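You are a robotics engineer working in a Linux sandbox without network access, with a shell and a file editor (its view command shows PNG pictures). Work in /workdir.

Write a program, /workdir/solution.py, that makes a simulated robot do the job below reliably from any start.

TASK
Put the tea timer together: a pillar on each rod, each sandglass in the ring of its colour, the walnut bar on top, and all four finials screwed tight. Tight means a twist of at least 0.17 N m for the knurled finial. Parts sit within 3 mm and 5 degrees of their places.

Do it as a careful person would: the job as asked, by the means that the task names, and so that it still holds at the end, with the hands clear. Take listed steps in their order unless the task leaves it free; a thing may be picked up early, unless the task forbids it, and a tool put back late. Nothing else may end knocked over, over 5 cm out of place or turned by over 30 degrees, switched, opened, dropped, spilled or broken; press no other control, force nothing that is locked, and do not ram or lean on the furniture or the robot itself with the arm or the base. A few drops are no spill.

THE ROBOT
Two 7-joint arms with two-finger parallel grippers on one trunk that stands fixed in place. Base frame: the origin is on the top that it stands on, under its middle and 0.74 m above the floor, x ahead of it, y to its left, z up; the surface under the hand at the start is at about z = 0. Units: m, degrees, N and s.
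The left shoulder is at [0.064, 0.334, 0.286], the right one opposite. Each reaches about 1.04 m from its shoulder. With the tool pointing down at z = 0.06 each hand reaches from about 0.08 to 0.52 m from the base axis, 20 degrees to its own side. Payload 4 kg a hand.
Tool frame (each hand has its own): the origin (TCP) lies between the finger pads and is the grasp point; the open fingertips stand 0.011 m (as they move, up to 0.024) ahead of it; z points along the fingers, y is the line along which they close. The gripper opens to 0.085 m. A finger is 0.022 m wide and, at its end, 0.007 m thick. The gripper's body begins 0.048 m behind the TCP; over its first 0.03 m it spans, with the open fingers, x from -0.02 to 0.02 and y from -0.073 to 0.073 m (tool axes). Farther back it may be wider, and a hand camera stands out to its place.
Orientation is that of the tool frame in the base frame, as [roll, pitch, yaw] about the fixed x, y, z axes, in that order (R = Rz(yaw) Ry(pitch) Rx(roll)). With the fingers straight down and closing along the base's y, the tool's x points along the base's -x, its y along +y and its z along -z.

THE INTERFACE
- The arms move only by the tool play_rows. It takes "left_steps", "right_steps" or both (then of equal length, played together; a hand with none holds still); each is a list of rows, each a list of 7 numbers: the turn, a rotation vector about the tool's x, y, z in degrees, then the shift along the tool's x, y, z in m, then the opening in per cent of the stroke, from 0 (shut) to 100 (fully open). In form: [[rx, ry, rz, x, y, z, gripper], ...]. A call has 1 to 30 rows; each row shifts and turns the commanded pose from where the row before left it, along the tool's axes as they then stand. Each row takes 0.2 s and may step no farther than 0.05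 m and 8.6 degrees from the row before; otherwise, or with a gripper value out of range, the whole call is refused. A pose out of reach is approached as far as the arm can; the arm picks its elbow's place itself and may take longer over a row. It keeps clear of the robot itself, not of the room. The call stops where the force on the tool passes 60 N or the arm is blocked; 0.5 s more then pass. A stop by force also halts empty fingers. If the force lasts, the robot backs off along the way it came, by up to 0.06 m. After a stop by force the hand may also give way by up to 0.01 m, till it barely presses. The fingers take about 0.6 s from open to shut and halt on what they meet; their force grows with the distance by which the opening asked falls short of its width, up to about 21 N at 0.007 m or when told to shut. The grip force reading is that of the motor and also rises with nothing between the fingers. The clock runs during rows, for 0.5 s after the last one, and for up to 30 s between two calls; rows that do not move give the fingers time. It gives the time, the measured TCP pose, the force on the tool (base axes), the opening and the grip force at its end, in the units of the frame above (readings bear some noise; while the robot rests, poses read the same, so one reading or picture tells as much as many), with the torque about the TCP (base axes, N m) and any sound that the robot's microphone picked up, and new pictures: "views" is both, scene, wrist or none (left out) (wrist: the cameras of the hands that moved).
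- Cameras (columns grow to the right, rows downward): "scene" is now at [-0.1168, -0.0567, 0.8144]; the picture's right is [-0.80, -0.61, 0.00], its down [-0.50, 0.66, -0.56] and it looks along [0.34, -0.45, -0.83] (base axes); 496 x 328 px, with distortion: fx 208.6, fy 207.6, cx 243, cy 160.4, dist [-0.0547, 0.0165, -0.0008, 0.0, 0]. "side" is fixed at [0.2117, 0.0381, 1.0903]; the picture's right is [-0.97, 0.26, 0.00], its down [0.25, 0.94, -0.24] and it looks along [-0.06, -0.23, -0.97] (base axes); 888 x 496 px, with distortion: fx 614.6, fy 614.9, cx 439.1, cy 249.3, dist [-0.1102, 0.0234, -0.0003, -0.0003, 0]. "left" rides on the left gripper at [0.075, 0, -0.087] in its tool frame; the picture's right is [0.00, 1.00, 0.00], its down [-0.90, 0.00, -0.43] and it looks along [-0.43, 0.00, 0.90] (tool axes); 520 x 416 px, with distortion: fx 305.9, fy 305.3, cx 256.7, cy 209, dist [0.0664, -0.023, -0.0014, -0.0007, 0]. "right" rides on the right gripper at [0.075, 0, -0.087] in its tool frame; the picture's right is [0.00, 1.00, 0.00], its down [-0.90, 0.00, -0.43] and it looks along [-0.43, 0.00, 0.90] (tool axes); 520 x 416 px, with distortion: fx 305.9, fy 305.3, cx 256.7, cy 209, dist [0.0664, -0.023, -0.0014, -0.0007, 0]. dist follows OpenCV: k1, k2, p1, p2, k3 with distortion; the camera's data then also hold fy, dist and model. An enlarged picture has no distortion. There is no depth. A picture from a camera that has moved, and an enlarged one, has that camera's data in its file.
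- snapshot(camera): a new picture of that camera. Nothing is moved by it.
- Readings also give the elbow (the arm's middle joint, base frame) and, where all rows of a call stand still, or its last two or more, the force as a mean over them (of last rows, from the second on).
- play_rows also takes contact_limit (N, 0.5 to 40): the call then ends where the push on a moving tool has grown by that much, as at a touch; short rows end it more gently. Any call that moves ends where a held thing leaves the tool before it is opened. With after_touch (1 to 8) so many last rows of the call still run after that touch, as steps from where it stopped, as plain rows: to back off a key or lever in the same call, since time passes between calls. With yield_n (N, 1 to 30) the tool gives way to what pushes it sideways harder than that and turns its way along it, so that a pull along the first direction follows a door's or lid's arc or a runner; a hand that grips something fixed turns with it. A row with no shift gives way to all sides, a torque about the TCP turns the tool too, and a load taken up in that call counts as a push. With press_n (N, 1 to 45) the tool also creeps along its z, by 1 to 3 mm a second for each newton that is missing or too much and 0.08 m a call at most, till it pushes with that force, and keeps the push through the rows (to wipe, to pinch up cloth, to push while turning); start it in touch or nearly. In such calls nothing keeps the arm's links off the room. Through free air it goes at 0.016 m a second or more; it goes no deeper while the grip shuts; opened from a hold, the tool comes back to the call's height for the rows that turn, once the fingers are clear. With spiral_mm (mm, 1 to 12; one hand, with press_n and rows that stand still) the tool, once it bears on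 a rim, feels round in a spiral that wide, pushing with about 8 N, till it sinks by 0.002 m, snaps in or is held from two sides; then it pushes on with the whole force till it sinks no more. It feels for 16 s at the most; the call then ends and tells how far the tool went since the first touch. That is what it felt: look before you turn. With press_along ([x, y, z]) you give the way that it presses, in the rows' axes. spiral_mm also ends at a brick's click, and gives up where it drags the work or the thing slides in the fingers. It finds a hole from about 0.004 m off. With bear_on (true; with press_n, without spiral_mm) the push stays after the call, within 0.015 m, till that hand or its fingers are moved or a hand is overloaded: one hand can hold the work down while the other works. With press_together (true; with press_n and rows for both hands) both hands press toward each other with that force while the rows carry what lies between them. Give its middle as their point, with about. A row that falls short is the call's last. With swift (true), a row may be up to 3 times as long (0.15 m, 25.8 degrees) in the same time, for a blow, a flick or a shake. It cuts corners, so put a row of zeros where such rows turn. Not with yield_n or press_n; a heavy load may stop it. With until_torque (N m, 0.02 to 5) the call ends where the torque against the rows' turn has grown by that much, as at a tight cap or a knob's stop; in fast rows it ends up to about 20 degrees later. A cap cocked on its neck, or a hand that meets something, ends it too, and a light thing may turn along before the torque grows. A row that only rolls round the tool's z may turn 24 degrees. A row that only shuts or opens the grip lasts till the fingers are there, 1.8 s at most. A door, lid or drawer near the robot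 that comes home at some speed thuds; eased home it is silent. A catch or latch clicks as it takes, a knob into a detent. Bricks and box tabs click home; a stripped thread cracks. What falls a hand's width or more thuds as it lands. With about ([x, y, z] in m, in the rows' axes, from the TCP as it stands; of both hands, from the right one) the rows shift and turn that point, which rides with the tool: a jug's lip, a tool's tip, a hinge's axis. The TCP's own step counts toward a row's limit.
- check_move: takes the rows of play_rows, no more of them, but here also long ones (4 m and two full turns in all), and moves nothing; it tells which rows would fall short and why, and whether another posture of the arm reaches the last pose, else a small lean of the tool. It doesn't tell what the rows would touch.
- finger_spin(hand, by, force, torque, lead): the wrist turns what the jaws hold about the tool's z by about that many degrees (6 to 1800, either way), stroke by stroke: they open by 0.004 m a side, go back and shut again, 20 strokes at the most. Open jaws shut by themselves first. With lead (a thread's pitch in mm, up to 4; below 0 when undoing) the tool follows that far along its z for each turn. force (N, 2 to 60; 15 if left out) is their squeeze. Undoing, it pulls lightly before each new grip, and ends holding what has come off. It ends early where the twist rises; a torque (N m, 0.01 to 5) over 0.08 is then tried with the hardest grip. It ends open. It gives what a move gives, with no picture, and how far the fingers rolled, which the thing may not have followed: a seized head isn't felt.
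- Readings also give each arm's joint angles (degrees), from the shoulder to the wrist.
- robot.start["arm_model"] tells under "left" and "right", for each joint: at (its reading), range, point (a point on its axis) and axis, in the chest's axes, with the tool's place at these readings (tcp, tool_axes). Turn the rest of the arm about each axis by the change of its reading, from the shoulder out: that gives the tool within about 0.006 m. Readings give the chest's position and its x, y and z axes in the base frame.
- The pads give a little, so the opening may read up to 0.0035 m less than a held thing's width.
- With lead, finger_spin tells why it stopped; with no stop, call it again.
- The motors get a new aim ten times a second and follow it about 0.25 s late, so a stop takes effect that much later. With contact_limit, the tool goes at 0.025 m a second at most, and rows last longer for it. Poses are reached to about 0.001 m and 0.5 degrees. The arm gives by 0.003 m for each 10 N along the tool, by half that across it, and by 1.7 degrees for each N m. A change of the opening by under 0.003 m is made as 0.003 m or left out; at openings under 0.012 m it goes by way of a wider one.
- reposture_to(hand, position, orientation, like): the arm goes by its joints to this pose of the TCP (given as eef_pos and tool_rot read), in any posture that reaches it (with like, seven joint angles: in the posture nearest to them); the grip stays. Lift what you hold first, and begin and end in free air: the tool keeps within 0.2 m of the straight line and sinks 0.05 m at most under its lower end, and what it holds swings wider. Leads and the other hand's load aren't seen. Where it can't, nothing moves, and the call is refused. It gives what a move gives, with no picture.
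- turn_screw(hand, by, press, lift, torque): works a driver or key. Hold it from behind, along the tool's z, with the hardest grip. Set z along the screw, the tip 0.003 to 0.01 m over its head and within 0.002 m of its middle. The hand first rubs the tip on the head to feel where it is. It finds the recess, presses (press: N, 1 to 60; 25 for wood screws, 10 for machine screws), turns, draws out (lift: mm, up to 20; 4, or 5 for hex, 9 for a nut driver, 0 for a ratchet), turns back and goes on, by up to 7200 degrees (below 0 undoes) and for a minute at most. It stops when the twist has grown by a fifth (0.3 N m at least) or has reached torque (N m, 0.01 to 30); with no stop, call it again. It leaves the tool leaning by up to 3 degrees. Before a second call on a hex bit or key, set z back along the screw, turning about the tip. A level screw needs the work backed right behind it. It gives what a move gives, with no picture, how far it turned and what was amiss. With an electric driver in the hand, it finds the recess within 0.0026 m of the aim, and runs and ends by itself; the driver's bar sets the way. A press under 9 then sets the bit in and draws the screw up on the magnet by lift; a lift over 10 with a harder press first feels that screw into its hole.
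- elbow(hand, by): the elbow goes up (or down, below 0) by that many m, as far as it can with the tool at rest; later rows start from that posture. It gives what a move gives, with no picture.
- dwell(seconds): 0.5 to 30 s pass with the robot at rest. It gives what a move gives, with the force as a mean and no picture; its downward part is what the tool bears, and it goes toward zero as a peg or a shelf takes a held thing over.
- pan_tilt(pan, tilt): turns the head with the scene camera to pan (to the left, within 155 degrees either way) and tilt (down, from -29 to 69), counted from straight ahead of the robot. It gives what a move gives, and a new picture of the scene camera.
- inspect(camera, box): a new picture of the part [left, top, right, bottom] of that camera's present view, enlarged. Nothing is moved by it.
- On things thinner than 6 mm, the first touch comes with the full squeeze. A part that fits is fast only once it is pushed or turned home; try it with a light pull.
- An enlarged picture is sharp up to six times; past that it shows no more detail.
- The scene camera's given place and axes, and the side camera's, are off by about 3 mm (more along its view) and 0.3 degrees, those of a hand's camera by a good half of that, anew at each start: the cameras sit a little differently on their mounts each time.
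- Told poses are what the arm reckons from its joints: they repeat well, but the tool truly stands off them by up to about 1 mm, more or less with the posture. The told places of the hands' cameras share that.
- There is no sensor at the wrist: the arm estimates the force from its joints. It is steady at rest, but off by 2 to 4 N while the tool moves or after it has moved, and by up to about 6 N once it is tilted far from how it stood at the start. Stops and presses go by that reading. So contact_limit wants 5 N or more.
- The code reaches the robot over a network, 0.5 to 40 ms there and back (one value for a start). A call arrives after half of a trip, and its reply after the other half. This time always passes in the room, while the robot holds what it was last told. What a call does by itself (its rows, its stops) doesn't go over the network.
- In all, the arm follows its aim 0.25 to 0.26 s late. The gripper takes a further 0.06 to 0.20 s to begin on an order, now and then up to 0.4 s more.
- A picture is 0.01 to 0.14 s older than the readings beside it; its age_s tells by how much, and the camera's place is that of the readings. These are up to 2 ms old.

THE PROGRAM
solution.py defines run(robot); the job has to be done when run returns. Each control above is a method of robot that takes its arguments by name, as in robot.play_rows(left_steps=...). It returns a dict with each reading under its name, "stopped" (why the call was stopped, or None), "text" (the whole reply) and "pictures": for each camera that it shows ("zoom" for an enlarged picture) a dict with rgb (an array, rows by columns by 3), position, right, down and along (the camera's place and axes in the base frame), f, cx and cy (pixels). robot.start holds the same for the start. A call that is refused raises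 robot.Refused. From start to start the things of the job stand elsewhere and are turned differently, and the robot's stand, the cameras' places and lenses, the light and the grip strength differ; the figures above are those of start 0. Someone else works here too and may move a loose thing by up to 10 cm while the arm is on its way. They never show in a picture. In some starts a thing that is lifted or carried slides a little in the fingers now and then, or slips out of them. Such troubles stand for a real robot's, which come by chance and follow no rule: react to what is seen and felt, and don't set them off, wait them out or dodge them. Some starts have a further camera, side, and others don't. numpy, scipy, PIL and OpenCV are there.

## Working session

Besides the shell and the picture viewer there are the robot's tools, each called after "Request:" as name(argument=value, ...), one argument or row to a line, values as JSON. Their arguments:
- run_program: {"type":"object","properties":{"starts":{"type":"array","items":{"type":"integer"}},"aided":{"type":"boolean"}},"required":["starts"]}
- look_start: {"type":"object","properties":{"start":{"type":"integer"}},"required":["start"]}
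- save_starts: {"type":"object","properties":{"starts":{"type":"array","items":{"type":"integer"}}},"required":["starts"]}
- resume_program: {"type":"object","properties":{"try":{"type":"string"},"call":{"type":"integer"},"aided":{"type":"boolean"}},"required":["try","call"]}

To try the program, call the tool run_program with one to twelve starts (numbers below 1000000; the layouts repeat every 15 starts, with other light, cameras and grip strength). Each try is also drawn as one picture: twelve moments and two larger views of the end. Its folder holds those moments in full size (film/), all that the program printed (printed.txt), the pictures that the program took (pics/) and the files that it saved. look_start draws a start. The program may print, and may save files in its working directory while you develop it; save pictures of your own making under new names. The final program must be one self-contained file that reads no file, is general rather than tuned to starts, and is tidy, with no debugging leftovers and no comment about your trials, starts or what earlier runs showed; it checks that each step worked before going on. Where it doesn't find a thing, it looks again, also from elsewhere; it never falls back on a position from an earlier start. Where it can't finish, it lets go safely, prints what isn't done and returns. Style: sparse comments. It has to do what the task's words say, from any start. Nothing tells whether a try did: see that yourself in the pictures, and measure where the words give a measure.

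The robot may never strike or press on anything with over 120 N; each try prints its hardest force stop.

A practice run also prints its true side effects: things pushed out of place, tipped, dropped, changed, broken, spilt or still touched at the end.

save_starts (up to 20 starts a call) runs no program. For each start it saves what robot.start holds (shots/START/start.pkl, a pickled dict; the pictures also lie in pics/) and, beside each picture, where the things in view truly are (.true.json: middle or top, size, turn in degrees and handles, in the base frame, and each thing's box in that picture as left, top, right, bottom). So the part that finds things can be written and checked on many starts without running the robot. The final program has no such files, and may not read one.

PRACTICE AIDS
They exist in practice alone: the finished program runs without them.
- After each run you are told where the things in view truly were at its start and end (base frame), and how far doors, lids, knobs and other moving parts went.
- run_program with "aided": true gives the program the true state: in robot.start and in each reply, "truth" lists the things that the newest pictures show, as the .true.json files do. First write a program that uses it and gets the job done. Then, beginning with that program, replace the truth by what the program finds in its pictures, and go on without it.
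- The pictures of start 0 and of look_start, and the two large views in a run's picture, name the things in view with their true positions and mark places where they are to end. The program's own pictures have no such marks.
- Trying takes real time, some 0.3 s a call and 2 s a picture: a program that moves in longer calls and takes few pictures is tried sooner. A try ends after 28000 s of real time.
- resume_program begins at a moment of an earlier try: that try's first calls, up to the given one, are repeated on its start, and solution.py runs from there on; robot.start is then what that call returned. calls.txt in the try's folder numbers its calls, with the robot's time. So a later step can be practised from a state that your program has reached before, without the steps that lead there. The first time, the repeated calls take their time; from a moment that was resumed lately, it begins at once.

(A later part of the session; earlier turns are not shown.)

```bash
cd /workdir && cat src/c_plan.py
```

```text
# ---------------------------------------------------------------- planning

YAWS = np.radians(np.arange(0, 360, 7.5))
LEANS = np.radians(sorted(range(-180, 180, 10), key=abs))
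PAD_DEPTH = {"pillar": 0.013, "glass": 0.007, "bar": 0.001, "finial": 0.020}
TUCKS = np.radians([(0, 100, 80), (-6, 118, 68), (-15, 105, 90), (12, 92, 76), (28, 70, 82), (-28, 110, 98)])
ARM_GAP = 0.026


def open_gap(kind):
    return WIDTH[kind] + (0.018 if kind == "bar" else 0.012)


def grips(thing):
    """The points at which the thing can be gripped, from the usual one."""
    if thing.kind == "bar":
        return np.outer([0, -0.02, 0.02], [1, 0, 0])
    lower = {"pillar": [-0.03], "glass": [0.004, CAP - HEIGHT["glass"] - 0.004]}.get(thing.kind, [])
    return np.outer([0] + lower * (not thing.upright), UP)


def tucked(yaws_and_rolls):
    """Postures with the hand drawn up near the shoulder."""
    return np.array([(yaw, a, 0, b, 0, c, roll) for a, b, c in TUCKS for yaw, roll in yaws_and_rolls])


def shortfall(value, wanted):
    """A cost that grows as a margin shrinks, and is endless where there is none."""
    return np.where(value > 0, np.maximum(1 - value / wanted, 0) ** 2, np.inf)


def lowest(balls):
    return (balls[..., 2] - balls[..., 3]).min(-1)


def extent(balls, directions):
    return (balls[..., :2] @ directions + balls[..., 3:]).max(-2)


def sweep(postures):
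    """The postures passed on joint moves through the given ones."""
    return np.concatenate([np.linspace(a, b, 2 + int(np.abs(b - a)[:6].max() / 0.04 + abs(b[6] - a[6]) / 0.2))
                           for a, b in zip(postures, postures[1:])])


@dataclass
class Stop:
    """Tool poses from the free air above the things down to a grasp or a set-down."""
    poses: np.ndarray
    cost: float

    def __lt__(self, other):
        return self.cost < other.cost


@dataclass
class Transfer:
    arm: Arm
    grasp: np.ndarray
    pick: Stop
    cost: float


class Space:
    """What the arms must keep clear of: the robot, the things and whatever lies beyond them."""

    def __init__(self, arms, start):
        self.arms = arms
        self.things, self.refused = [], []
        self.trodden = {arm: [] for arm in arms}
        self.clutter = KDTree(np.zeros((0, 3)))
        self.posts = np.concatenate([MAST] + [arm.column for arm in arms])
        self.feet = [cylinder(frame(arm.shoulder * [1, 1, 0]), 0.05, 0.1) for arm in arms] + TRUNK_SOLIDS
        self.robot = np.concatenate([self.posts + [0, 0, 0, 0.02]] + [
            part for arm in arms for part in arm.body(arm.joints(start), hand_balls(STROKE))])
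        self.known = self.robot
        self.random = np.random.default_rng(0)
        self.fence(self.robot, np.zeros((0, 3)))

    def fence(self, balls, edges):
        """Keeps the arms among the balls known to be free of walls, and within those table edges where one may stand."""
        self.known = np.concatenate([self.known, balls])
        around = spokes(32)[0][:, :2].T
        walls = edges[extent(self.posts, edges[:, :2].T) < edges[:, 2] - 0.05].T
        self.normals = np.c_[around, walls[:2]]
        self.bounds = np.r_[extent(self.known, around) + 0.02, np.maximum(walls[2], extent(self.robot, walls[:2]) + 0.005)]

    def other(self, arm):
        return self.arms[1 - self.arms.index(arm)]

    def solids(self, without=()):
        return [solid for thing in self.things if thing not in without for solid in solids_of(thing)]

    @staticmethod
    def thing_gap(balls, solids):
        gap = np.ones(balls.shape[:-2])
        low, high = balls[..., :3].reshape(-1, 3).min(0), balls[..., :3].reshape(-1, 3).max(0)
        for solid in solids:
            middle = -solid[0][:3, 3] @ solid[0][:3, :3]
            if np.linalg.norm(middle - np.clip(middle, low, high)) < np.linalg.norm(solid[1]) + 0.07:
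                gap = np.minimum(gap, (solid_distance(solid, balls[..., :3]) - balls[..., 3]).min(-1))
        return gap

    def clutter_gap(self, balls):
        return (self.clutter.query(balls[..., :3], distance_upper_bound=0.15)[0] - balls[..., 3] - 0.012).min(-1, initial=1)

    def fixture_gap(self, balls):
        return np.minimum(ball_distance(balls, self.posts), self.thing_gap(balls, TRUNK_SOLIDS))

    def robot_gap(self, arm, q, hand):
        """The room left toward the bounds and toward the gaps that the robot keeps to itself."""
        upper, fore, hand = arm.body(q, hand)
        whole = np.concatenate([upper[..., 2:, :], fore, hand], -2)
        own = np.linalg.norm(hand[..., :, None, :3] - upper[..., None, 1:7, :3], axis=-1)
        return np.min([ball_distance(whole, MAST) - 0.008,
                       ball_distance(whole, self.other(arm).column) - 0.021,
                       ball_distance(hand, arm.column) - 0.013,
                       self.thing_gap(hand, TRUNK_SOLIDS),
                       (own - hand[..., 3:] - upper[..., None, 1:7, 3]).min((-1, -2)) - 0.005,
                       (self.bounds - extent(whole, self.normals)).min(-1)], 0)

    def pose_cost(self, arm, poses, gap, solids):
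        """The cost of each row of tool poses."""
        q, slack = arm.solve(poses)
        cost = 3 * shortfall(slack.min(-1) - np.radians(1), np.radians(7))
        cost[np.abs(np.diff(q, axis=-2)).max((-1, -2), initial=0) > np.radians(50)] = np.inf
        for other, pose in self.refused:
            cost[(other is arm) & (np.abs(poses - pose).max((-1, -2)) < 0.03).any(-1)] = np.inf
        live = np.isfinite(cost)
        if not live.any():
            return cost
        q, hand = q[live], hand_balls(gap)
        balls = moved_balls(poses[live], hand)
        room = np.minimum(self.thing_gap(balls, solids + TRUNK_SOLIDS), lowest(balls[..., hand[:, 3] > 0.015, :]))
        extra = 6 * shortfall(np.where(lowest(balls) > 0.0008, room, 0).min(-1) - 0.001, 0.014)
        room = self.robot_gap(arm, q, hand).min(-1)
        extra += 8 * shortfall(room + 0.008, 0.034) + 15 * ramp(room, 0.002, -0.008)
        extra += 12 * shortfall(np.maximum(self.clutter_gap(balls).min(-1) + 0.01, 1e-3), 0.035)
        extra += 6 * shortfall(np.abs(q[..., 5]).min(-1) - np.radians(10), np.radians(20))
        extra += 3 * ramp(ball_distance(np.concatenate(arm.body(q, hand), -2), self.other(arm).raised).min(-1), 0.05, -0.03)
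        extra += 8 * ramp(-np.sign(arm.shoulder[1]) * q[..., 0], 1.7, 2.0).max(-1)
        cost[live] += extra + 0.3 * ramp(q[..., 1], 0.4, 1.4).max(-1) + 0.15 * (q[..., 6] ** 2).max(-1) / np.pi
        return cost

    def stops(self, arm, thing, tools, solids, straight):
        """The way down to each of the tool poses at a thing: upright over the last stretch, else along the tool's axis."""
        gap, load = open_gap(thing.kind), balls_of(thing)
        floor = np.minimum(lowest(moved_balls(tools, hand_balls(gap))), lowest(load))
        rise = np.maximum(CARRY_LEVEL - floor, 0.02)[:, None] * [1, 0.7, 0.4, 0.22, 0]
        back = tools[:, None, :3, 2] / np.minimum(tools[:, None, 2:3, 2], -0.6) * [1, 1, 0]
        stops = [Stop(tool[None], np.inf) for tool in tools]
        steep = np.flatnonzero(tools[:, 2, 2] < -0.48)
        for slant in (0.0, 0.6) if len(steep) else ():
            shifts = (rise[..., None] * UP + slant * np.maximum(rise - straight, 0)[..., None] * back)[steep]
            poses, loads = shifted(tools[steep, None], shifts), moved_balls(frame(shifts), load)
            gaps = self.fixture_gap(loads)
            costs = 3 * shortfall(gaps.min(-1) + np.maximum(0.003 - gaps[:, -1], 0), 0.01)
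            if slant:
                gaps = np.where(rise[steep] > straight, self.thing_gap(loads, solids), 1)
                costs += slant + 3 * shortfall(gaps.min(-1) - 0.006, 0.02)
            for i, way, cost in zip(steep, poses, costs + self.pose_cost(arm, poses, gap, solids)):
                stops[i] = min(stops[i], Stop(way, cost))
        return stops

    @staticmethod
    def spins(kind, pose):
        """The poses of a thing that look the same as this one and can be gripped with the fingers nearly level."""
        if kind == "bar":
            return pose @ frame(rot=turn(2, np.array([0, np.pi])))
        if pose[2, 2] > UPRIGHT:
            return frame(apply(pose, HEIGHT[kind] * UP) - HEIGHT[kind] * UP, turn(2, YAWS))
        across = unit(np.cross(UP, pose[:3, 2]))
        level = frame(pose[:3, 3], np.stack([np.cross(across, pose[:3, 2]), across, pose[:3, 2]], 1))
        ends = [level] + [level @ frame((0, 0, HEIGHT[kind]), turn(1, np.pi))] * (kind == "pillar")
        cant = (WIDTH[kind] / 2 - 0.0055) / (open_gap(kind) / 2 + FINGER)
        return np.concatenate([end @ frame(rot=turn(2, np.add([0, -cant, cant], half))) for end in ends for half in (0, np.pi)])

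    @staticmethod
    def grasp(kind, spin, lean, along):
        """The thing's pose in the tool frame for one way of gripping it."""
        axes, tip = tool_axes(0, lean), fingertips(WIDTH[kind])
        pads = along + (HEIGHT[kind] - PAD_DEPTH[kind]) * UP
        tool = spin @ frame(pads - axes[:, 2] * (tip - 0.019), axes)
        corners = apply(tool, [(x, 0, tip) for x in (-0.011, 0.011)])
        floor = max(lowest(moved_balls(spin, load_balls(kind))) - 0.008 * (kind == "bar"), 0)
        lift = floor + 0.0018 + abs(tool[2, 1]) * (open_gap(kind) / 2 + FINGER) - corners[:, 2].min()
        if lift > 0:
            share, up = 0.5 + 0.5 * min(abs(tool[2, 0]) / 0.85, 1), unit(UP - tool[2, 1] * tool[:3, 1])
            miss = apply(spin, pads) - corners[np.argsort(corners[:, 2])].T @ [share, 1 - share]
            tool = shifted(tool, miss + (lift / up[2] - miss @ up) * up)
        return inverse(tool) @ spin

    def picks(self, thing, lean, along):
        """For each arm and grasp, the best way to take the thing."""
        spins, solids = self.spins(thing.kind, thing.pose), self.solids([thing])
        grasps = np.array([self.grasp(thing.kind, spin, lean, along) for spin in spins[:1 if thing.upright else None]])
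        palm = np.array([ball for ball in hand_balls(WIDTH[thing.kind]) if ball[3] > 0.015])
        gaps = ball_distance(moved_balls(grasps, load_balls(thing.kind)), palm)
        for arm in self.arms:
            stops = self.stops(arm, thing, spins @ inverse(grasps), solids, 0.04 if thing.kind == "pillar" else 0.02)
            for grasp, gap, stop in zip(grasps, gaps, [min(stops)] if thing.upright else stops):
                if gap > 0.003:
                    yield Transfer(arm, grasp, stop, stop.cost + 3 * (abs(stop.poses[0, 2, 1]) > 0.05))

    def place(self, arm, thing, grasp, goal):
        """The best way to set a held thing down at the goal."""
        tools = self.spins(thing.kind, goal) @ inverse(grasp)
        lifts = np.clip(0.001 - lowest(moved_balls(tools, hand_balls(open_gap(thing.kind)))), 0, 0.004)
        stops = self.stops(arm, replace(thing, pose=goal), shifted(tools, np.outer(lifts, UP)), self.solids([thing]), 1.0)
        return min(Stop(stop.poses, stop.cost + 3000 * lift) for stop, lift in zip(stops, lifts))

    def transfers(self, thing, goals, limit=np.inf):
        """For each goal, the cheapest way to bring the thing there in one grip, or None."""
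        best, bars = [None] * len(goals), np.full(len(goals), limit, float)
        for lean in LEANS:
            for along in grips(thing):
                price = 0.3 * (lean != 0) + 25 * np.abs(along).sum() + (lean / np.radians(25 if thing.upright else 60)) ** 2
                for pick in self.picks(thing, lean, along) if price < bars.max(initial=0) else []:
                    for i in np.flatnonzero(price + pick.cost < bars):
                        cost = price + pick.cost + self.place(pick.arm, thing, pick.grasp, goals[i]).cost
                        if cost < bars[i]:
                            best[i], bars[i] = replace(pick, cost=cost), cost
        return best

    @staticmethod
    def pushers(height):
        """Pairs of poses of the shut hand over the floor: clear of a face of that height at x = 0, and with its tips on it."""
        leans = np.radians([0, -12, 12, -25, 25, -40, 40])
        axes = turn(1, leans)[:, None, None] @ turn(0, leans)[:, None] @ tool_axes(YAWS[::12])
        tools = frame(-fingertips(0) * axes[..., 2], axes).reshape(-1, 4, 4)
        tools = shifted(tools, np.outer(0.0025 - lowest(moved_balls(tools, hand_balls(0))), UP))
        x, _, z, radius = moved_balls(tools, hand_balls(0)).T
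        fronts = np.stack([np.where(z - radius < height, x + radius, -1).max(0) + 0.007,
                           np.where(z < 0.013, x + radius, -1).max(0)], 1)
        return shifted(tools[:, None], fronts[..., None] * [-1, 0, 0])[np.ptp(fronts, axis=1) < 0.04]

    def shoves(self, thing):
        """Ways to push a thing aside with the shut fingers: the arm, the hand's poses and the thing's shift."""
        balls, solids = balls_of(thing), self.solids([thing])
        axis, pushers = thing.pose[:3, 2 * (thing.kind != "bar")], self.pushers(2 * balls[0, 3])
        for angle in np.arctan2(axis[1], axis[0]) + YAWS[::3 if thing.kind == "finial" else 12]:
            way, across, _ = turn(2, angle).T
            rear = thing.middle - (extent(balls, -way[:2, None])[0] + thing.middle @ way) * way
            tools = frame((*rear[:2], max(lowest(balls), 0)), turn(2, angle)) @ np.repeat(pushers, [3, 4], axis=1)
            side = max(np.ptp(balls[:, :3] @ across) / 2, 0.006)
            tools = np.concatenate([shifted(tools, off * across) for off in (0, -side, side)])
            prices = 4 * (1 + tools[:, 0, 2, 2]) + np.repeat([0, 100 * side, 100 * side], len(pushers))
            for length in (0.025, 0.05, 0.1, 0.15, 0.2):
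                gaps = self.thing_gap(balls + np.linspace(0, length * np.r_[way, 0], 15)[:, None], solids + self.feet)
                if gaps.min() < min(gaps[0], 0) - 0.003:
                    break
                poses = shifted(tools, [CARRY_LEVEL * UP, 0.08 * UP, *np.linspace(0, length * way, 5)])
                costs = np.array([self.pose_cost(arm, poses, 0.0, solids) for arm in self.arms]) + prices
                k, i = np.unravel_index(costs.argmin(), costs.shape)
                if not np.isfinite(costs[k, i]):
                    break
                yield self.arms[k], Stop(poses[i], costs[k, i] + 20 * length), length * way
                live = np.isfinite(costs).any(0)
                tools, prices = tools[live], prices[live]

    @staticmethod
    def rolls(arm, points, angles):
        """Upright tool poses at the points, with the wrist's last joint at each of the angles."""
        out = points - arm.shoulder
        return frame(points[..., None, :], tool_axes(np.arctan2(out[..., 1], out[..., 0])[..., None] - angles))

    def wrenches(self, arm, finial):
        """The way down to a finial on its rod, and the angle through which the hand can turn it at a time."""
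        grasp, step = self.grasp("finial", frame(), 0.0, 0.0), np.radians(10)
        tools = self.rolls(arm, finial.at + inverse(grasp)[:3, 3], np.arange(-12, 13) * step)
        solids = self.solids([finial] + [thing for thing in self.things if thing.kind == "bar"])
        costs = self.pose_cost(arm, shifted(tools[:, None], [0.05 * UP, -0.005 * UP]), open_gap("finial"), solids)
        spans = [(costs[i:i + n + 1].max() + 30 / n, i, n) for n in range(5, 17) for i in range(len(costs) - n)]
        cost, first, count = min(spans)
        return Stop(shifted(tools[first], [0.05 * UP, 0 * UP]), cost), count * step

    def lookouts(self, arm, point, mount):
        """Tool poses, the best first, from which the hand's camera has the point before it."""
        leans, reaches = np.radians([0, -17, 20, -35, 35, -55]), np.array([0.3, 0.37, 0.46])
        yaw, lean, reach = [values.ravel() for values in np.meshgrid(YAWS[::4], leans, reaches)]
        axes = tool_axes(yaw, lean)
        ahead = apply(mount, reach[:, None] * unit(np.array([0, -0.15, 1])))
        poses = frame(point - (axes @ ahead[..., None])[..., 0], axes)
        sights = balls_along((poses @ mount)[:, :3, 3], np.broadcast_to(point, (len(poses), 3)), 0.01, 12)
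        costs = self.pose_cost(arm, poses[:, None], STROKE, self.solids()) + 4 * reach + lean ** 2
        costs += 3 * (self.fixture_gap(sights[:, :-1]) < 0)
        costs[lowest(moved_balls(poses, hand_balls(STROKE))) < CARRY_LEVEL] = np.inf
        return [Stop(poses[i:i + 1], costs[i]) for i in np.argsort(costs) if np.isfinite(costs[i])]

    def margins(self, arm, q, hand, solids, others):
        """For each posture, the room toward the robot, the things, the clutter, the other arm and the ground."""
        body = arm.body(q, hand)
        return np.stack([self.robot_gap(arm, q, hand), self.thing_gap(body[2], solids) - 0.005, self.clutter_gap(body[2]),
                         ball_distance(np.concatenate(body, -2)[..., 1:, :], others) - ARM_GAP,
                         lowest(body[2]) - CARRY_LEVEL + 0.025], -1)

    def route(self, arm, start, end, hand, solids, others):
        """Postures that lead from start to end with room to spare, or None."""
        ends = np.array([start, end])
        at_ends = self.margins(arm, ends, hand, solids, others) - 0.002
        if at_ends[1, 3] < -0.007:
            return None

        def clear(q, wanted):
            away = np.abs(q[:, None] - ends)[..., :6].max(-1)
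            needed = np.minimum((at_ends + 0.08 * away[..., None]).min(1), wanted)
            return (self.margins(arm, q, hand, solids, others) >= needed).all(-1)

        def linked(a, b, wanted):
            q = sweep([a, b])
            return clear(q[::4], wanted).all() and clear(q, wanted).all()

        spread = np.array([0.3, 0.3, 0, 0.35, 0.12, 0.3, 0.9]) * np.linspace(0.15, 1.8, 700)[:, None]
        hubs = np.array([*self.trodden[arm][:-9:-1], *tucked(np.linspace(start, end, 3)[:, [0, 6]])])
        for wanted in (0.012, 0.002, np.array([0.002, 0.002, -0.02, 0.002, 0.002])):
            if linked(start, end, wanted):
                return [start, end]
            vias = start + self.random.uniform(size=(700, 1)) * (end - start) + self.random.normal(size=(700, 7)) * spread
            vias = vias[(arm.slack(vias) > 0.02) & (arm.forward(vias)[2][:, 2, 2] < -0.45)]
            vias, trees = vias[clear(vias, wanted)], [[[start]], [[end]]]
            for via in [*vias[:25], *hubs[clear(hubs, wanted)], *vias[25:110]]:
                branches = []
                for tree in trees:
                    nearest = sorted(tree[1:], key=lambda branch: np.abs(branch[-1] - via).sum())[:2]
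                    branch = next((b for b in tree[:1] + nearest if linked(b[-1], via, wanted)), None)
                    if branch:
                        branches.append(branch)
                        tree.append(branch + [via])
                if len(branches) == 2:
                    return branches[0] + [via] + branches[1][::-1]
        return None

    def parkings(self, arm, now, hand, avoid, spare):
        """Postures that leave room for the balls to avoid, and if possible for the spare ones; the best first."""
        q = tucked([(yaw, roll) for yaw in np.radians(np.arange(-130, 131, 10)) for roll in (np.clip(now[6], -2.3, 2.3), 0)])
        room = self.robot_gap(arm, q, hand)
        q, room = q[room > 0.003], room[room > 0.003]
        bodies = np.concatenate(arm.body(q, hand), -2)[:, 2:]
        cost = 2 * shortfall(room, 0.04) + 0.3 * np.abs(q - now).max(-1)
        cost += 8 * shortfall(np.array([ball_distance(body, avoid) for body in bodies]) - ARM_GAP, 0.06)
        cost += 4 * ramp(np.array([ball_distance(body, spare) for body in bodies]), 0.07, -0.07)
        return [q[i] for i in np.argsort(cost)[:5] if np.isfinite(cost[i])]
```

```bash
cd /workdir && cat src/d_drive.py
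```

```text
# ---------------------------------------------------------------- driving the robot

class Blocked(Trouble):
    """The arm cannot take the planned way."""


class Driver:
    """Moves the arms and keeps track of what they were told and what they hold."""

    def __init__(self, robot, space):
        self.robot, self.space, self.reading = robot, space, robot.start
        self.aim = {arm: self.tool(arm) for arm in space.arms}
        self.opening = {arm: 100.0 for arm in space.arms}
        self.held, self.squeeze, self.mishap = {}, {}, None

    def call(self, control, **arguments):
        try:
            reply = getattr(self.robot, control)(**arguments)
        except self.robot.Refused as refusal:
            raise Blocked(f"{control} was refused: {refusal}") from None
        if "left_eef_pos" in reply:
            self.reading = reply
        return reply

    def tool(self, arm):
        rot = Rotation.from_euler("xyz", self.reading[arm.name + "_tool_rot"], degrees=True)
        return frame(self.reading[arm.name + "_eef_pos"], rot.as_matrix())

    def gap(self, arm):
        return self.reading[arm.name + "_finger_gap"]

    def hand(self, arm):
        balls = hand_balls(self.gap(arm))
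        if arm in self.held:
            thing, grasp = self.held[arm]
            balls = np.concatenate([balls, moved_balls(grasp, load_balls(thing.kind))])
        return balls

    def balls(self, arm):
        return np.concatenate(arm.body(arm.joints(self.reading), self.hand(arm)))

    def check_hold(self, arm):
        if arm in self.held:
            thing, grasp = self.held[arm]
            thing.pose = self.tool(arm) @ grasp
            if self.gap(arm) < 0.008 or "left the tool" in (self.reading["stopped"] or ""):
                del self.held[arm]
                self.lose(thing)
                raise Trouble(f"the {thing.name} slipped out of the fingers")

    def lose(self, thing):
        self.space.things.remove(thing)
        self.mishap = thing.middle * [1, 1, 0]

    def steps(self, arm, poses, pace):
        """Rows that lead through the poses, and the pose that each of them ends at."""
        rows, ends, at = [], [], self.aim[arm]
        for pose in poses:
            spin = Rotation.from_matrix(at[:3, :3].T @ pose[:3, :3]).as_rotvec()
            way = pose[:3, 3] - at[:3, 3]
            count = int(max(np.linalg.norm(way) / pace, np.linalg.norm(spin) / 0.1)) + 1
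            for _ in range(count):
                step = np.r_[at[:3, :3].T @ way, spin] / count
                rows.append([*np.degrees(step[3:]).tolist(), *step[:3].tolist(), self.opening[arm]])
                at = at @ nudge(step)
                ends.append(at)
        return rows, ends

    def can_follow(self, arm, poses):
        rows = self.steps(arm, poses, 0.045)[0][:30]
        return "short" not in self.call("check_move", **{arm.name + "_steps": rows})["text"]

    def follow(self, arm, poses, pace=0.025, touch=None):
        """Moves in straight lines through the poses; tells whether it got to the last unhindered."""
        rows, ends = self.steps(arm, poses, pace)
        options = {"contact_limit": touch} if touch else {}
        for first in range(0, len(rows), 30):
            reply = self.call("play_rows", **{arm.name + "_steps": rows[first:first + 30]}, **options)
            trail = np.array([self.aim[arm]] + ends[first:first + 30])
            self.aim[arm] = trail[-1]
            if reply["stopped"]:
                on_trail = "measured one" not in reply["stopped"]
                self.aim[arm] = nearest_on(trail, self.tool(arm)) if on_trail else self.tool(arm)
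            self.check_hold(arm)
            if reply["stopped"]:
                return False
        return True

    def glide(self, arm, poses):
        """Moves gently through what should be free air."""
        if not self.follow(arm, poses, 0.01, touch=12):
            self.space.refused.append((arm, poses[0]))
            raise Trouble(f"the {arm.name} hand met something on its way")

    def miss(self, arm, pose):
        return pose[:3, 3] - self.tool(arm)[:3, 3]

    def settle(self, arm, pose, within=0.0004):
        """Trims the aim until the tool stands at the pose; returns the trim."""
        for _ in range(3):
            miss = self.miss(arm, pose)
            if np.hypot(*miss[:2]) < within:
                break
            self.follow(arm, [shifted(self.aim[arm], 0.7 * np.clip(miss, -0.003, 0.003))])
        return self.aim[arm][:3, 3] - pose[:3, 3]

    def grip(self, arm, gap):
        self.opening[arm] = float(np.clip(100 * gap / STROKE, 0, 100))
        self.call("play_rows", **{arm.name + "_steps": [[0, 0, 0, 0, 0, 0, self.opening[arm]]]})

    def check_width(self, arm, kind, suspect=None):
        if abs(self.gap(arm) + 0.001 - WIDTH[kind]) > 0.004:
            raise Trouble(f"the fingers did not close on the {kind}", suspect)
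        self.squeeze[arm] = self.reading[arm.name + "_gripper_force"]

    def release(self, arm, gap):
        self.held.pop(arm, None)
        self.grip(arm, gap)

    def feel_in(self, arm):
        """Feels round for the hole under the held thing."""
        self.call("play_rows", **{arm.name + "_steps": [[0] * 7] * 3}, press_n=8, spiral_mm=3,
                  press_along=(-self.aim[arm][2, :3]).tolist())
        self.aim[arm] = self.tool(arm)
        self.check_hold(arm)

    def roll(self, arm, angle):
        """Rolls the hand about its own axis."""
        count = int(abs(angle) / 0.4) + 1
        row = [0, 0, np.degrees(angle) / count, 0, 0, 0, self.opening[arm]]
        if self.call("play_rows", **{arm.name + "_steps": [row] * count})["stopped"]:
            self.aim[arm] = self.tool(arm)
            raise Trouble(f"the {arm.name} hand could not turn")
        self.aim[arm] = self.aim[arm] @ frame(rot=turn(2, angle))

    def roll_back(self, arm, pose):
        """Rolls the open, upright hand anticlockwise to the pose."""
        self.roll(arm, 0.5 - (heading(pose) - heading(self.aim[arm]) + 0.5) % (2 * np.pi))
        self.follow(arm, [pose])

    def wind(self, arm, pose, angle, dip=0.0):
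        """One quick clockwise stroke on a finial, with the fingers lower than the pose by dip."""
        self.roll_back(arm, pose)
        if dip:
            self.follow(arm, [shifted(pose, -dip * UP)])
        self.grip(arm, 0)
        self.check_width(arm, "finial")
        self.roll(arm, angle)
        self.grip(arm, open_gap("finial"))
        if dip:
            self.follow(arm, [shifted(self.aim[arm], dip * UP)])

    def twist(self, arm, pose, angle, torque):
        """One clockwise stroke that feels the twist; tells whether it rose to the torque."""
        self.roll_back(arm, pose)
        reply = self.call("finger_spin", hand=arm.name, by=np.degrees(angle), torque=torque)
        self.aim[arm], self.opening[arm] = self.tool(arm), 100 * self.gap(arm) / STROKE
        return "torque" in (reply["stopped"] or "")

    def rise(self, arm):
        """Takes the hand and its load straight up out of the things."""
        balls = moved_balls(self.aim[arm], self.hand(arm))
        up = CARRY_LEVEL - lowest(balls)
        if up > 0.01:
            self.follow(arm, [shifted(self.aim[arm], up * UP)], touch=15)

    def repose(self, arm, q, pose=None):
        pose = arm.forward(q)[2] if pose is None else pose
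        angles = Rotation.from_matrix(pose[:3, :3]).as_euler("xyz", degrees=True)
        reply = self.call("reposture_to", hand=arm.name, position=pose[:3, 3].tolist(),
                          orientation=angles.tolist(), like=np.degrees(q * arm.signs).tolist())
        self.aim[arm] = self.tool(arm) if reply["stopped"] else pose
        self.check_hold(arm)
        if reply["stopped"]:
            self.space.refused.append((arm, pose))
            raise Trouble(reply["stopped"])

    def way_to(self, arm, q):
        space = self.space
        solids = space.solids([self.held[arm][0]] if arm in self.held else [])
        return space.route(arm, arm.joints(self.reading), q, self.hand(arm), solids, self.balls(space.other(arm)))

    def go(self, arm, path, pose=None):
        """Goes through the postures in legs short enough for the tool to keep near a straight line and a load to tip little."""
        postures = []
        self.space.trodden[arm] += path[:-1]
        for a, b in zip(path, path[1:]):
            tipping = np.linalg.norm(np.subtract(*arm.forward(np.array([a, b]))[2][:, 2, :3])) * (arm in self.held)
            postures += list(np.linspace(a, b, 2 + int(max(np.abs(b - a)[:6].max(), 3 * tipping)))[1:])
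        for q in postures[:-1]:
            self.repose(arm, q)
        self.repose(arm, postures[-1], pose)

    def park(self, arm, avoid, spare):
        avoid = np.concatenate([avoid, self.balls(self.space.other(arm))])
        for q in self.space.parkings(arm, arm.joints(self.reading), self.hand(arm), avoid, spare):
            path = self.way_to(arm, q)
            if path:
                self.go(arm, path)
                return True
        return False

    def bulk(self, arm, postures):
        return np.concatenate(arm.body(np.array(postures), self.hand(arm)), -2).reshape(-1, 4)

    def make_room(self, arm, poses, anyway=False):
        """Has the other arm make way if it stands near the way through these poses."""
        other, stations = self.space.other(arm), arm.solve(poses)[0]
        avoid, spare = self.bulk(arm, stations), self.bulk(arm, sweep([arm.joints(self.reading), *stations])[::3])
        if anyway or ball_distance(self.balls(other)[2:], spare) < ARM_GAP + 0.025:
            if not self.park(other, avoid, spare):
                self.park(arm, other.column, other.column + [0.15, 0, 0.1, 0.3])
                self.park(other, avoid, spare)

    def travel(self, arm, poses):
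        """Goes through the free air to the first pose, with room for the rest."""
        q = arm.solve(poses[0])[0]
        for anyway in (False, True):
            self.make_room(arm, poses, anyway)
            path = self.way_to(arm, q)
            if path:
                return self.go(arm, path, poses[0])
        raise Blocked(f"the {arm.name} arm has no clear way")


def nearest_on(trail, pose):
    """The pose on a trail of poses that lies nearest to the given one."""
    starts, ways = trail[:-1, :3, 3], np.diff(trail[:, :3, 3], axis=0)
    shares = np.clip(((pose[:3, 3] - starts) * ways).sum(1) / np.maximum((ways ** 2).sum(1), 1e-12), 0, 1)
    points = starts + shares[:, None] * ways
    k = np.linalg.norm(points - pose[:3, 3], axis=1).argmin()
    return frame(points[k], trail[k + int(shares[k] > 0.5), :3, :3])
```

```bash
cd /workdir && cat src/g_job.py
```

```text
# ---------------------------------------------------------------- the job

@dataclass(eq=False)
class Slot:
    """A part's place on the base, and how far above it the part first meets its rod or ring."""
    kind: str
    colour: str
    seat: tuple
    mouth: float
    thing: Thing | None = None
    done: bool = False

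    @property
    def name(self):
        return Thing(self.kind, None, self.colour).name


def tool_for(kind, pose, grasp, near):
    """Of the tool poses that go with a thing's pose and a grasp, the nearest to the given one."""
    tools = Space.spins(kind, pose) @ inverse(grasp)
    return tools[np.abs(tools - near).sum((1, 2)).argmin()]


class Job:
    def __init__(self, robot):
        self.space = Space([Arm(name, robot.start) for name in ("left", "right")], robot.start)
        self.drive = Driver(robot, self.space)
        self.eyes = Eyes(self.drive)
        self.base = None
        self.slots = [Slot("pillar", "", (x, 0, SLAB[2]), ROD_TIP - SLAB[2]) for x in RODS]
        self.slots += [Slot("glass", hue, (x, 0, SLAB[2] - SEAT_DEPTH), SEAT_DEPTH) for hue, x in RINGS.items()]
        self.slots += [Slot("bar", "", (0, 0, BAR_SEAT), ROD_TIP - BAR_SEAT)]
        self.slots += [Slot("finial", "", (x, 0, THREAD_START), ROD_TIP - THREAD_START) for x in RODS]

    def assemble(self):
        self.eyes.search()
        if not self.eyes.known("base"):
            raise Trouble("the base was not found")
        self.base = self.eyes.known("base")[0]
        for arm in self.space.arms:
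            with suppress(Blocked):
                self.eyes.calibrate(arm, self.base)
        trouble, setbacks = None, 0
        for _ in range(90):
            try:
                if trouble:
                    self.recover(trouble)
                    trouble = None
                if not self.advance():
                    return
            except Trouble as error:
                trouble, setbacks = error, setbacks + 1
                if setbacks > 20:
                    raise

    def advance(self):
        """Does the next step; tells whether there was one."""
        self.adopt()
        pending = [slot for slot in self.slots if not slot.done]
        slots = [slot for slot in pending if slot.kind == pending[0].kind]
        if not slots:
            return False
        for slot in slots:
            if slot.thing:
                self.screw(slot)
                return True
        if len(self.loose(slots[0].kind)) < len(slots):
            self.eyes.search()
            if self.adopt():
                return True
        if slots[0].kind == "bar":
            self.check_glasses()
        loose = self.loose(slots[0].kind)
        if not loose:
            raise Trouble(f"no {slots[0].name} was found")
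        self.move_one(loose, slots)
        return True

    def move_one(self, loose, slots):
        """Brings one of the parts nearer to its slot, a fallen one first, making room for it if need be."""
        fallen = [thing for thing in loose if not thing.upright][:1]
        first = (fallen or loose)[0]
        choice = self.choose(fallen or loose, slots)
        if not choice and self.shove(first, surely=True):
            return
        choice = choice or self.set_aside(first) or fallen and self.choose(loose, slots)
        if not choice:
            if self.shove(first, surely=False):
                return
            raise Trouble(f"no way was found to bring a {first.name} to its place", first)
        thing, plan, slot, spot = choice
        if self.take(thing, plan):
            self.put(plan.arm, slot, spot)
            self.space.refused.clear()

    def loose(self, kind):
        return [thing for thing in self.eyes.known(kind) if thing.support is not self.base]

    def seat(self, slot, thing):
        thing.pose, thing.support = self.goal(slot), self.base
        slot.thing, slot.done = thing, slot.kind != "finial"

    def adopt(self):
        """Counts loose parts that are seen in their places as put there; tells whether there were any."""
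        pairs = [(slot, thing) for slot in self.slots if not slot.thing for thing in self.loose(slot.kind)
                 if thing.colour == slot.colour and thing.upright and np.linalg.norm(thing.at - self.goal(slot)[:3, 3]) < 0.003]
        for pair in pairs:
            self.seat(*pair)
        self.base.colour = "" if self.loose("bar") or not self.eyes.known("bar") else "walnut"
        return bool(pairs)

    def goal(self, slot):
        return self.base.pose @ frame(slot.seat)

    def choose(self, loose, slots):
        """The part to move next and the way to do it, with its slot or else a spot to take it from again; or None."""
        plans = {}
        for thing in loose:
            fitting = [slot for slot in slots if slot.colour == thing.colour]
            ways = self.space.transfers(thing, [self.goal(slot) for slot in fitting])
            plans.update({(thing, slot): way for slot, way in zip(fitting, ways)})
        costs = np.array([[getattr(plans.get((thing, slot), Transfer), "cost", 50) for slot in slots] for thing in loose])
        pairs = [(loose[i], slots[j]) for i, j in zip(*linear_sum_assignment(costs))]
        options = [(plans[pair].cost, pair[0], plans[pair], pair[1], None) for pair in pairs if plans.get(pair)]
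        limit = min([option[0] for option in options], default=np.inf) - 2
        for thing, slot in plans if limit > 2 else []:
            if (thing, slot) in pairs or thing.colour:
                options += self.relays(thing, self.goal(slot), limit)
        return min(options, key=lambda option: option[0])[1:] if options else None

    def relays(self, thing, goal, limit):
        """The ways to bring a thing to a bare spot from which it can go to the goal, or where it is more upright."""
        spots = self.eyes.ground.clearings(thing, (thing.at + goal[:3, 3]) / 2, 20)
        options = []
        for spot, first in zip(spots, self.space.transfers(thing, spots, limit)):
            if first and first.cost < limit:
                second = self.space.transfers(replace(thing, pose=spot), [goal], limit - first.cost)[0]
                onward = second.cost if second else 12 if spot[2, 2] > thing.pose[2, 2] + 0.3 else 30
                if first.cost + onward < limit and (second or not thing.upright):
                    limit = first.cost + onward
                    options.append((limit + 2, thing, first, None, spot))
        return options

    def set_aside(self, thing):
        """A sandglass that stands close by the thing, with a way to bring it to a spot farther off; or None."""
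        gaps = {glass: ball_distance(balls_of(glass), balls_of(thing)) for glass in self.loose("glass") if glass is not thing}
        for glass in sorted(gaps, key=gaps.get):
            if glass.upright and gaps[glass] < 0.09:
                spots = [spot for spot in self.eyes.ground.clearings(glass, glass.at, 20)
                         if np.linalg.norm(spot[:3, 3] - thing.middle) > 0.18]
                options = [(plan, spot) for plan, spot in zip(self.space.transfers(glass, spots), spots) if plan]
                if options:
                    plan, spot = min(options, key=lambda option: option[0].cost)
                    return glass, plan, None, spot
        return None

    def shove(self, thing, surely):
        """Pushes a hemmed-in part to where it can surely be gripped, or else has more room; tells whether it did."""
        drive, space, pose = self.drive, self.space, thing.pose
        best, limit, would_topple = None, np.inf, thing.upright and thing.kind in ("pillar", "glass")
        for arm, stop, way in [] if would_topple else sorted(space.shoves(thing), key=lambda shove: shove[1].cost):
            thing.pose = shifted(pose, way)
            if stop.cost < limit and self.eyes.ground.depth(thing) > 0.04:
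                regrip = space.transfers(thing, [thing.pose], min(20, limit - stop.cost))[0]
                room = space.thing_gap(balls_of(thing)[:, None], space.solids([thing]) + space.feet).clip(max=0.06).mean()
                hope = np.inf if surely else 40 - 150 * room - 50 * np.linalg.norm(way)
                cost = stop.cost + (regrip.cost if regrip else hope)
                if cost < limit:
                    best, limit = (arm, stop, way), cost
        thing.pose = pose
        if best:
            arm, stop, way = best
            drive.grip(arm, 0)
            self.approach(arm, stop)
            drive.glide(arm, stop.poses[1:3])
            drive.follow(arm, stop.poses[3:], 0.005, touch=9)
            drive.follow(arm, [shifted(drive.aim[arm], -0.005 * unit(way))])
            space.refused.append((arm, stop.poses[0]))
            thing.pose = shifted(pose, way)
            drive.lose(thing)
            self.take_stock()
        return best is not None

    def approach(self, arm, stop):
        """Goes to the top of a stop's way; a way that the arm cannot take is not planned again."""
        try:
            self.drive.travel(arm, stop.poses)
            if not self.drive.can_follow(arm, stop.poses[1:]):
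                raise Blocked(f"the {arm.name} arm cannot go down there")
        except Blocked:
            self.space.refused.append((arm, stop.poses[0]))
            raise

    def take(self, thing, plan):
        """Picks the thing up; tells whether it was where the plan had it."""
        drive, eyes, arm, poses = self.drive, self.eyes, plan.arm, plan.pick.poses
        drive.grip(arm, open_gap(thing.kind))
        self.approach(arm, plan.pick)
        view = eyes.snapshot(arm.name)
        eyes.review(view)
        if not eyes.track(view, thing):
            self.space.refused.append((arm, poses[0]))
            self.doubt(thing, view)
            return False
        tool = tool_for(thing.kind, thing.pose, plan.grasp, poses[-1])
        if strayed(tool, poses[-1], 0.004):
            return False
        drive.glide(arm, shifted(poses[1:-1], tool[:3, 3] - poses[-1, :3, 3]))
        is_there = eyes.track(eyes.snapshot(arm.name), thing)
        closer = tool_for(thing.kind, thing.pose, plan.grasp, tool)
        if not is_there or strayed(closer, tool, 0.003):
            if not is_there:
                self.space.refused.append((arm, poses[0]))
            drive.follow(arm, poses[-2::-1])
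            return False
        for _ in range(2):
            if drive.follow(arm, [closer], 0.005, touch=8):
                break
        if np.linalg.norm(drive.miss(arm, closer)) > 0.003:
            self.space.refused.append((arm, poses[0]))
            raise Trouble(f"something was in the way to the {thing.name}", thing)
        drive.settle(arm, closer, 0.0006)
        drive.grip(arm, 0)
        drive.check_width(arm, thing.kind, thing)
        grasp = inverse(drive.tool(arm)) @ closer @ plan.grasp
        grasp[1, 3], thing.support = 0.0, None
        drive.held[arm] = thing, grasp
        if not drive.follow(arm, shifted(poses[-2::-1], closer[:3, 3] - poses[-1, :3, 3])):
            raise Trouble(f"the {thing.name} would not come up")
        if not eyes.gauge(arm, eyes.snapshot(arm.name)):
            raise Trouble(f"the {thing.name} does not sit in the fingers as it should", thing)
        return True

    def doubt(self, thing, view):
        """Looks for a thing from elsewhere; one that is not there is struck off and searched for."""
        other = self.eyes.look_at(thing.middle, [view.eye])
        if not (other and self.eyes.track(other, thing)):
            self.drive.lose(thing)
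            self.eyes.search()

    def sight_base(self, arm):
        """Measures the base from the hand, stepping aside if the load hides it."""
        drive, eyes, here = self.drive, self.eyes, self.drive.aim[arm]
        if drive.held[arm][0].kind != "bar" and eyes.track(eyes.snapshot(arm.name), self.base):
            return
        asides = shifted(here, np.outer([-0.09, 0.09], here[:3, 1]))
        costs = self.space.pose_cost(arm, asides[:, None], drive.gap(arm), self.space.solids([drive.held[arm][0]]))
        for aside in asides[np.argsort(costs)[:np.isfinite(costs).sum()]]:
            drive.travel(arm, np.array([aside, here]))
            is_seen = eyes.track(eyes.snapshot(arm.name), self.base)
            drive.follow(arm, [here])
            if is_seen:
                return
        raise Trouble("the base is not where it was")

    def bring(self, arm, slot, spot):
        """Carries the held thing over its slot or spot; returns the way down and a function for the tool's last pose."""
        drive, thing = self.drive, self.drive.held[arm][0]

        def goal():
            return self.goal(slot) if slot else spot

        def end():
            return tool_for(thing.kind, goal(), drive.held[arm][1], stop.poses[-1])

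        for _ in range(4):
            stop = self.space.place(arm, thing, drive.held[arm][1], goal())
            if np.isfinite(stop.cost):
                with suppress(Blocked):
                    self.approach(arm, stop)
                    if slot:
                        self.sight_base(arm)
                    self.eyes.gauge(arm, self.eyes.snapshot(arm.name))
                    if not strayed(end(), stop.poses[-1], 0.006):
                        return stop.poses, end
        raise Trouble(f"the {thing.name} could not be brought over its place")

    def put(self, arm, slot, spot=None):
        """Sets the held thing into its slot, or else down on the spot."""
        drive, thing = self.drive, self.drive.held[arm][0]
        poses, end = self.bring(arm, slot, spot)
        self.insert(arm, end, slot.mouth if slot else 0.0)
        drive.release(arm, open_gap(thing.kind))
        if slot:
            self.seat(slot, thing)
        else:
            thing.pose = spot
        drive.follow(arm, shifted(poses[-2::-1], -drive.miss(arm, poses[-1]) * [1, 1, 0]))
        view = self.eyes.snapshot(arm.name)
        if slot:
            self.confirm([slot], view)
        elif not self.eyes.track(view, thing):
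            self.doubt(thing, view)

    def insert(self, arm, end, mouth):
        """Lowers the held thing until it rests with the tool at end(), measuring anew before each attempt."""
        drive, eyes, thing = self.drive, self.eyes, self.drive.held[arm][0]
        for attempt in range(4):
            over = shifted(end(), (mouth + 0.005) * UP)
            drive.glide(arm, [over])
            view = eyes.snapshot(arm.name)
            eyes.gauge(arm, view)
            if mouth and thing.kind != "bar":
                eyes.track(view, self.base)
            if strayed(shifted(end(), (mouth + 0.005) * UP), over, 0.006):
                continue
            seat = end()
            drive.glide(arm, [shifted(seat, (mouth + 0.003) * UP)])
            trim = drive.settle(arm, shifted(seat, (mouth + 0.003) * UP)) * [1, 1, 0]
            if self.lower(arm, shifted(seat, trim)) < (SEATED if mouth else 0.004 * (1 + attempt)):
                return
            if attempt and mouth:
                drive.feel_in(arm)
                if self.lower(arm, shifted(seat, -drive.miss(arm, seat) * [1, 1, 0])) < SEATED:
                    return
        raise Trouble(f"the {thing.name} would not go into its place", thing)

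    def lower(self, arm, seat):
        """Goes down by touch; returns how far above the seat it ended."""
        left = np.inf
        for _ in range(3):
            self.drive.follow(arm, [shifted(seat, -0.005 * UP)], 0.003, touch=6)
            before, left = left, -self.drive.miss(arm, seat)[2]
            if left < SEATED or before - left < 0.001:
                break
        return left

    def confirm(self, slots, view=None):
        """Checks in pictures that the parts are in their places; those that are not are struck off."""
        eyes, tried = self.eyes, []
        while slots and len(tried) < 3:
            view = view or eyes.look_at(np.mean([slot.thing.middle for slot in slots], 0), tried)
            if not view:
                break
            eyes.track(view, self.base)
            slots, tried, view = [slot for slot in slots if not eyes.shows(view, slot.thing)], tried + [view.eye], None
        for slot in slots:
            self.drive.lose(slot.thing)
            slot.thing, slot.done = None, False
        if slots:
            raise Trouble(f"the {slots[0].name} is not in its place")

    def check_glasses(self):
        """The sandglasses can be knocked over until the bar is on."""
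        if not self.base.colour:
            self.confirm([slot for slot in self.slots if slot.kind == "glass" and slot.done])

    def screw(self, slot):
        """Runs a finial down its rod, one stroke of the wrist at a time, and tightens it."""
        drive, finial = self.drive, slot.thing
        arm, stop, stroke = min(((arm, *self.space.wrenches(arm, finial)) for arm in self.space.arms),
                                key=lambda option: option[1].cost + np.linalg.norm(drive.miss(option[0], option[1].poses[0])))
        if not np.isfinite(stop.cost):
            raise Trouble("no hand can turn the finial")
        drive.grip(arm, open_gap("finial"))
        planned = finial.at
        self.approach(arm, stop)
        if not self.eyes.track(self.eyes.snapshot(arm.name), self.base):
            raise Trouble("the base is not where it was")
        if np.linalg.norm(finial.at - planned) > 0.004:
            return
        pose = shifted(stop.poses[-1], finial.at - planned)
        drive.glide(arm, [pose])
        drive.settle(arm, pose)
        pose = shifted(drive.aim[arm], (FINIAL_SEAT - finial.at[2]) * UP)
        while (thread := finial.at[2] - FINIAL_SEAT) > 0.0001:
            drive.wind(arm, shifted(pose, thread * UP), stroke)
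            finial.pose = shifted(finial.pose, -min(PITCH * stroke / (2 * np.pi), thread) * UP)
        self.tighten(arm, pose, stroke)
        drive.follow(arm, [shifted(drive.aim[arm], 0.05 * UP)])
        slot.done = True

    def tighten(self, arm, pose, stroke):
        """Twists until the torque is felt, then as far as the pads hold. Weak ones bite better with their tips on the bar."""
        drive = self.drive
        for torque in TORQUES:
            is_tight = any(drive.twist(arm, pose, stroke, torque) for _ in range(int(7 / stroke) + 1))
            for _ in range(1 if is_tight else 2):
                drive.wind(arm, pose, stroke, 0.0035 * (not is_tight or drive.squeeze.get(arm, 0) < 33))
            if is_tight:
                return
        raise Trouble("a finial does not get tight")

    def let_go(self):
        """Sets down whatever is held and takes the hands up out of the things."""
        drive = self.drive
        for arm in self.space.arms:
            if arm not in drive.held and drive.opening[arm] == 0:
                drive.grip(arm, drive.gap(arm) + 0.012)
            drive.rise(arm)
        for arm, (thing, _) in list(drive.held.items()):
            for spot in self.eyes.ground.clearings(thing, thing.at, 20):
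                if arm in drive.held:
                    with suppress(Trouble):
                        self.put(arm, None, spot)
            if arm in drive.held:
                raise Trouble(f"the {thing.name} could not be set down")

    def take_stock(self):
        self.let_go()
        self.eyes.search()
        self.adopt()
        self.check_glasses()

    def recover(self, trouble):
        self.let_go()
        if trouble.suspect in self.space.things and not self.drive.held:
            self.drive.lose(trouble.suspect)
        if self.drive.mishap is not None or not isinstance(trouble, Blocked):
            self.take_stock()

    def undone(self):
        return [slot.name for slot in self.slots if not slot.done]


def run(robot):
    job = Job(robot)
    try:
        job.assemble()
    except Trouble as trouble:
        print("Stopped:", trouble)
    finally:
        with suppress(Trouble):
            job.let_go()
    print("Not done: " + ", ".join(job.undone()) if job.undone() else "The tea timer is put together.")
```

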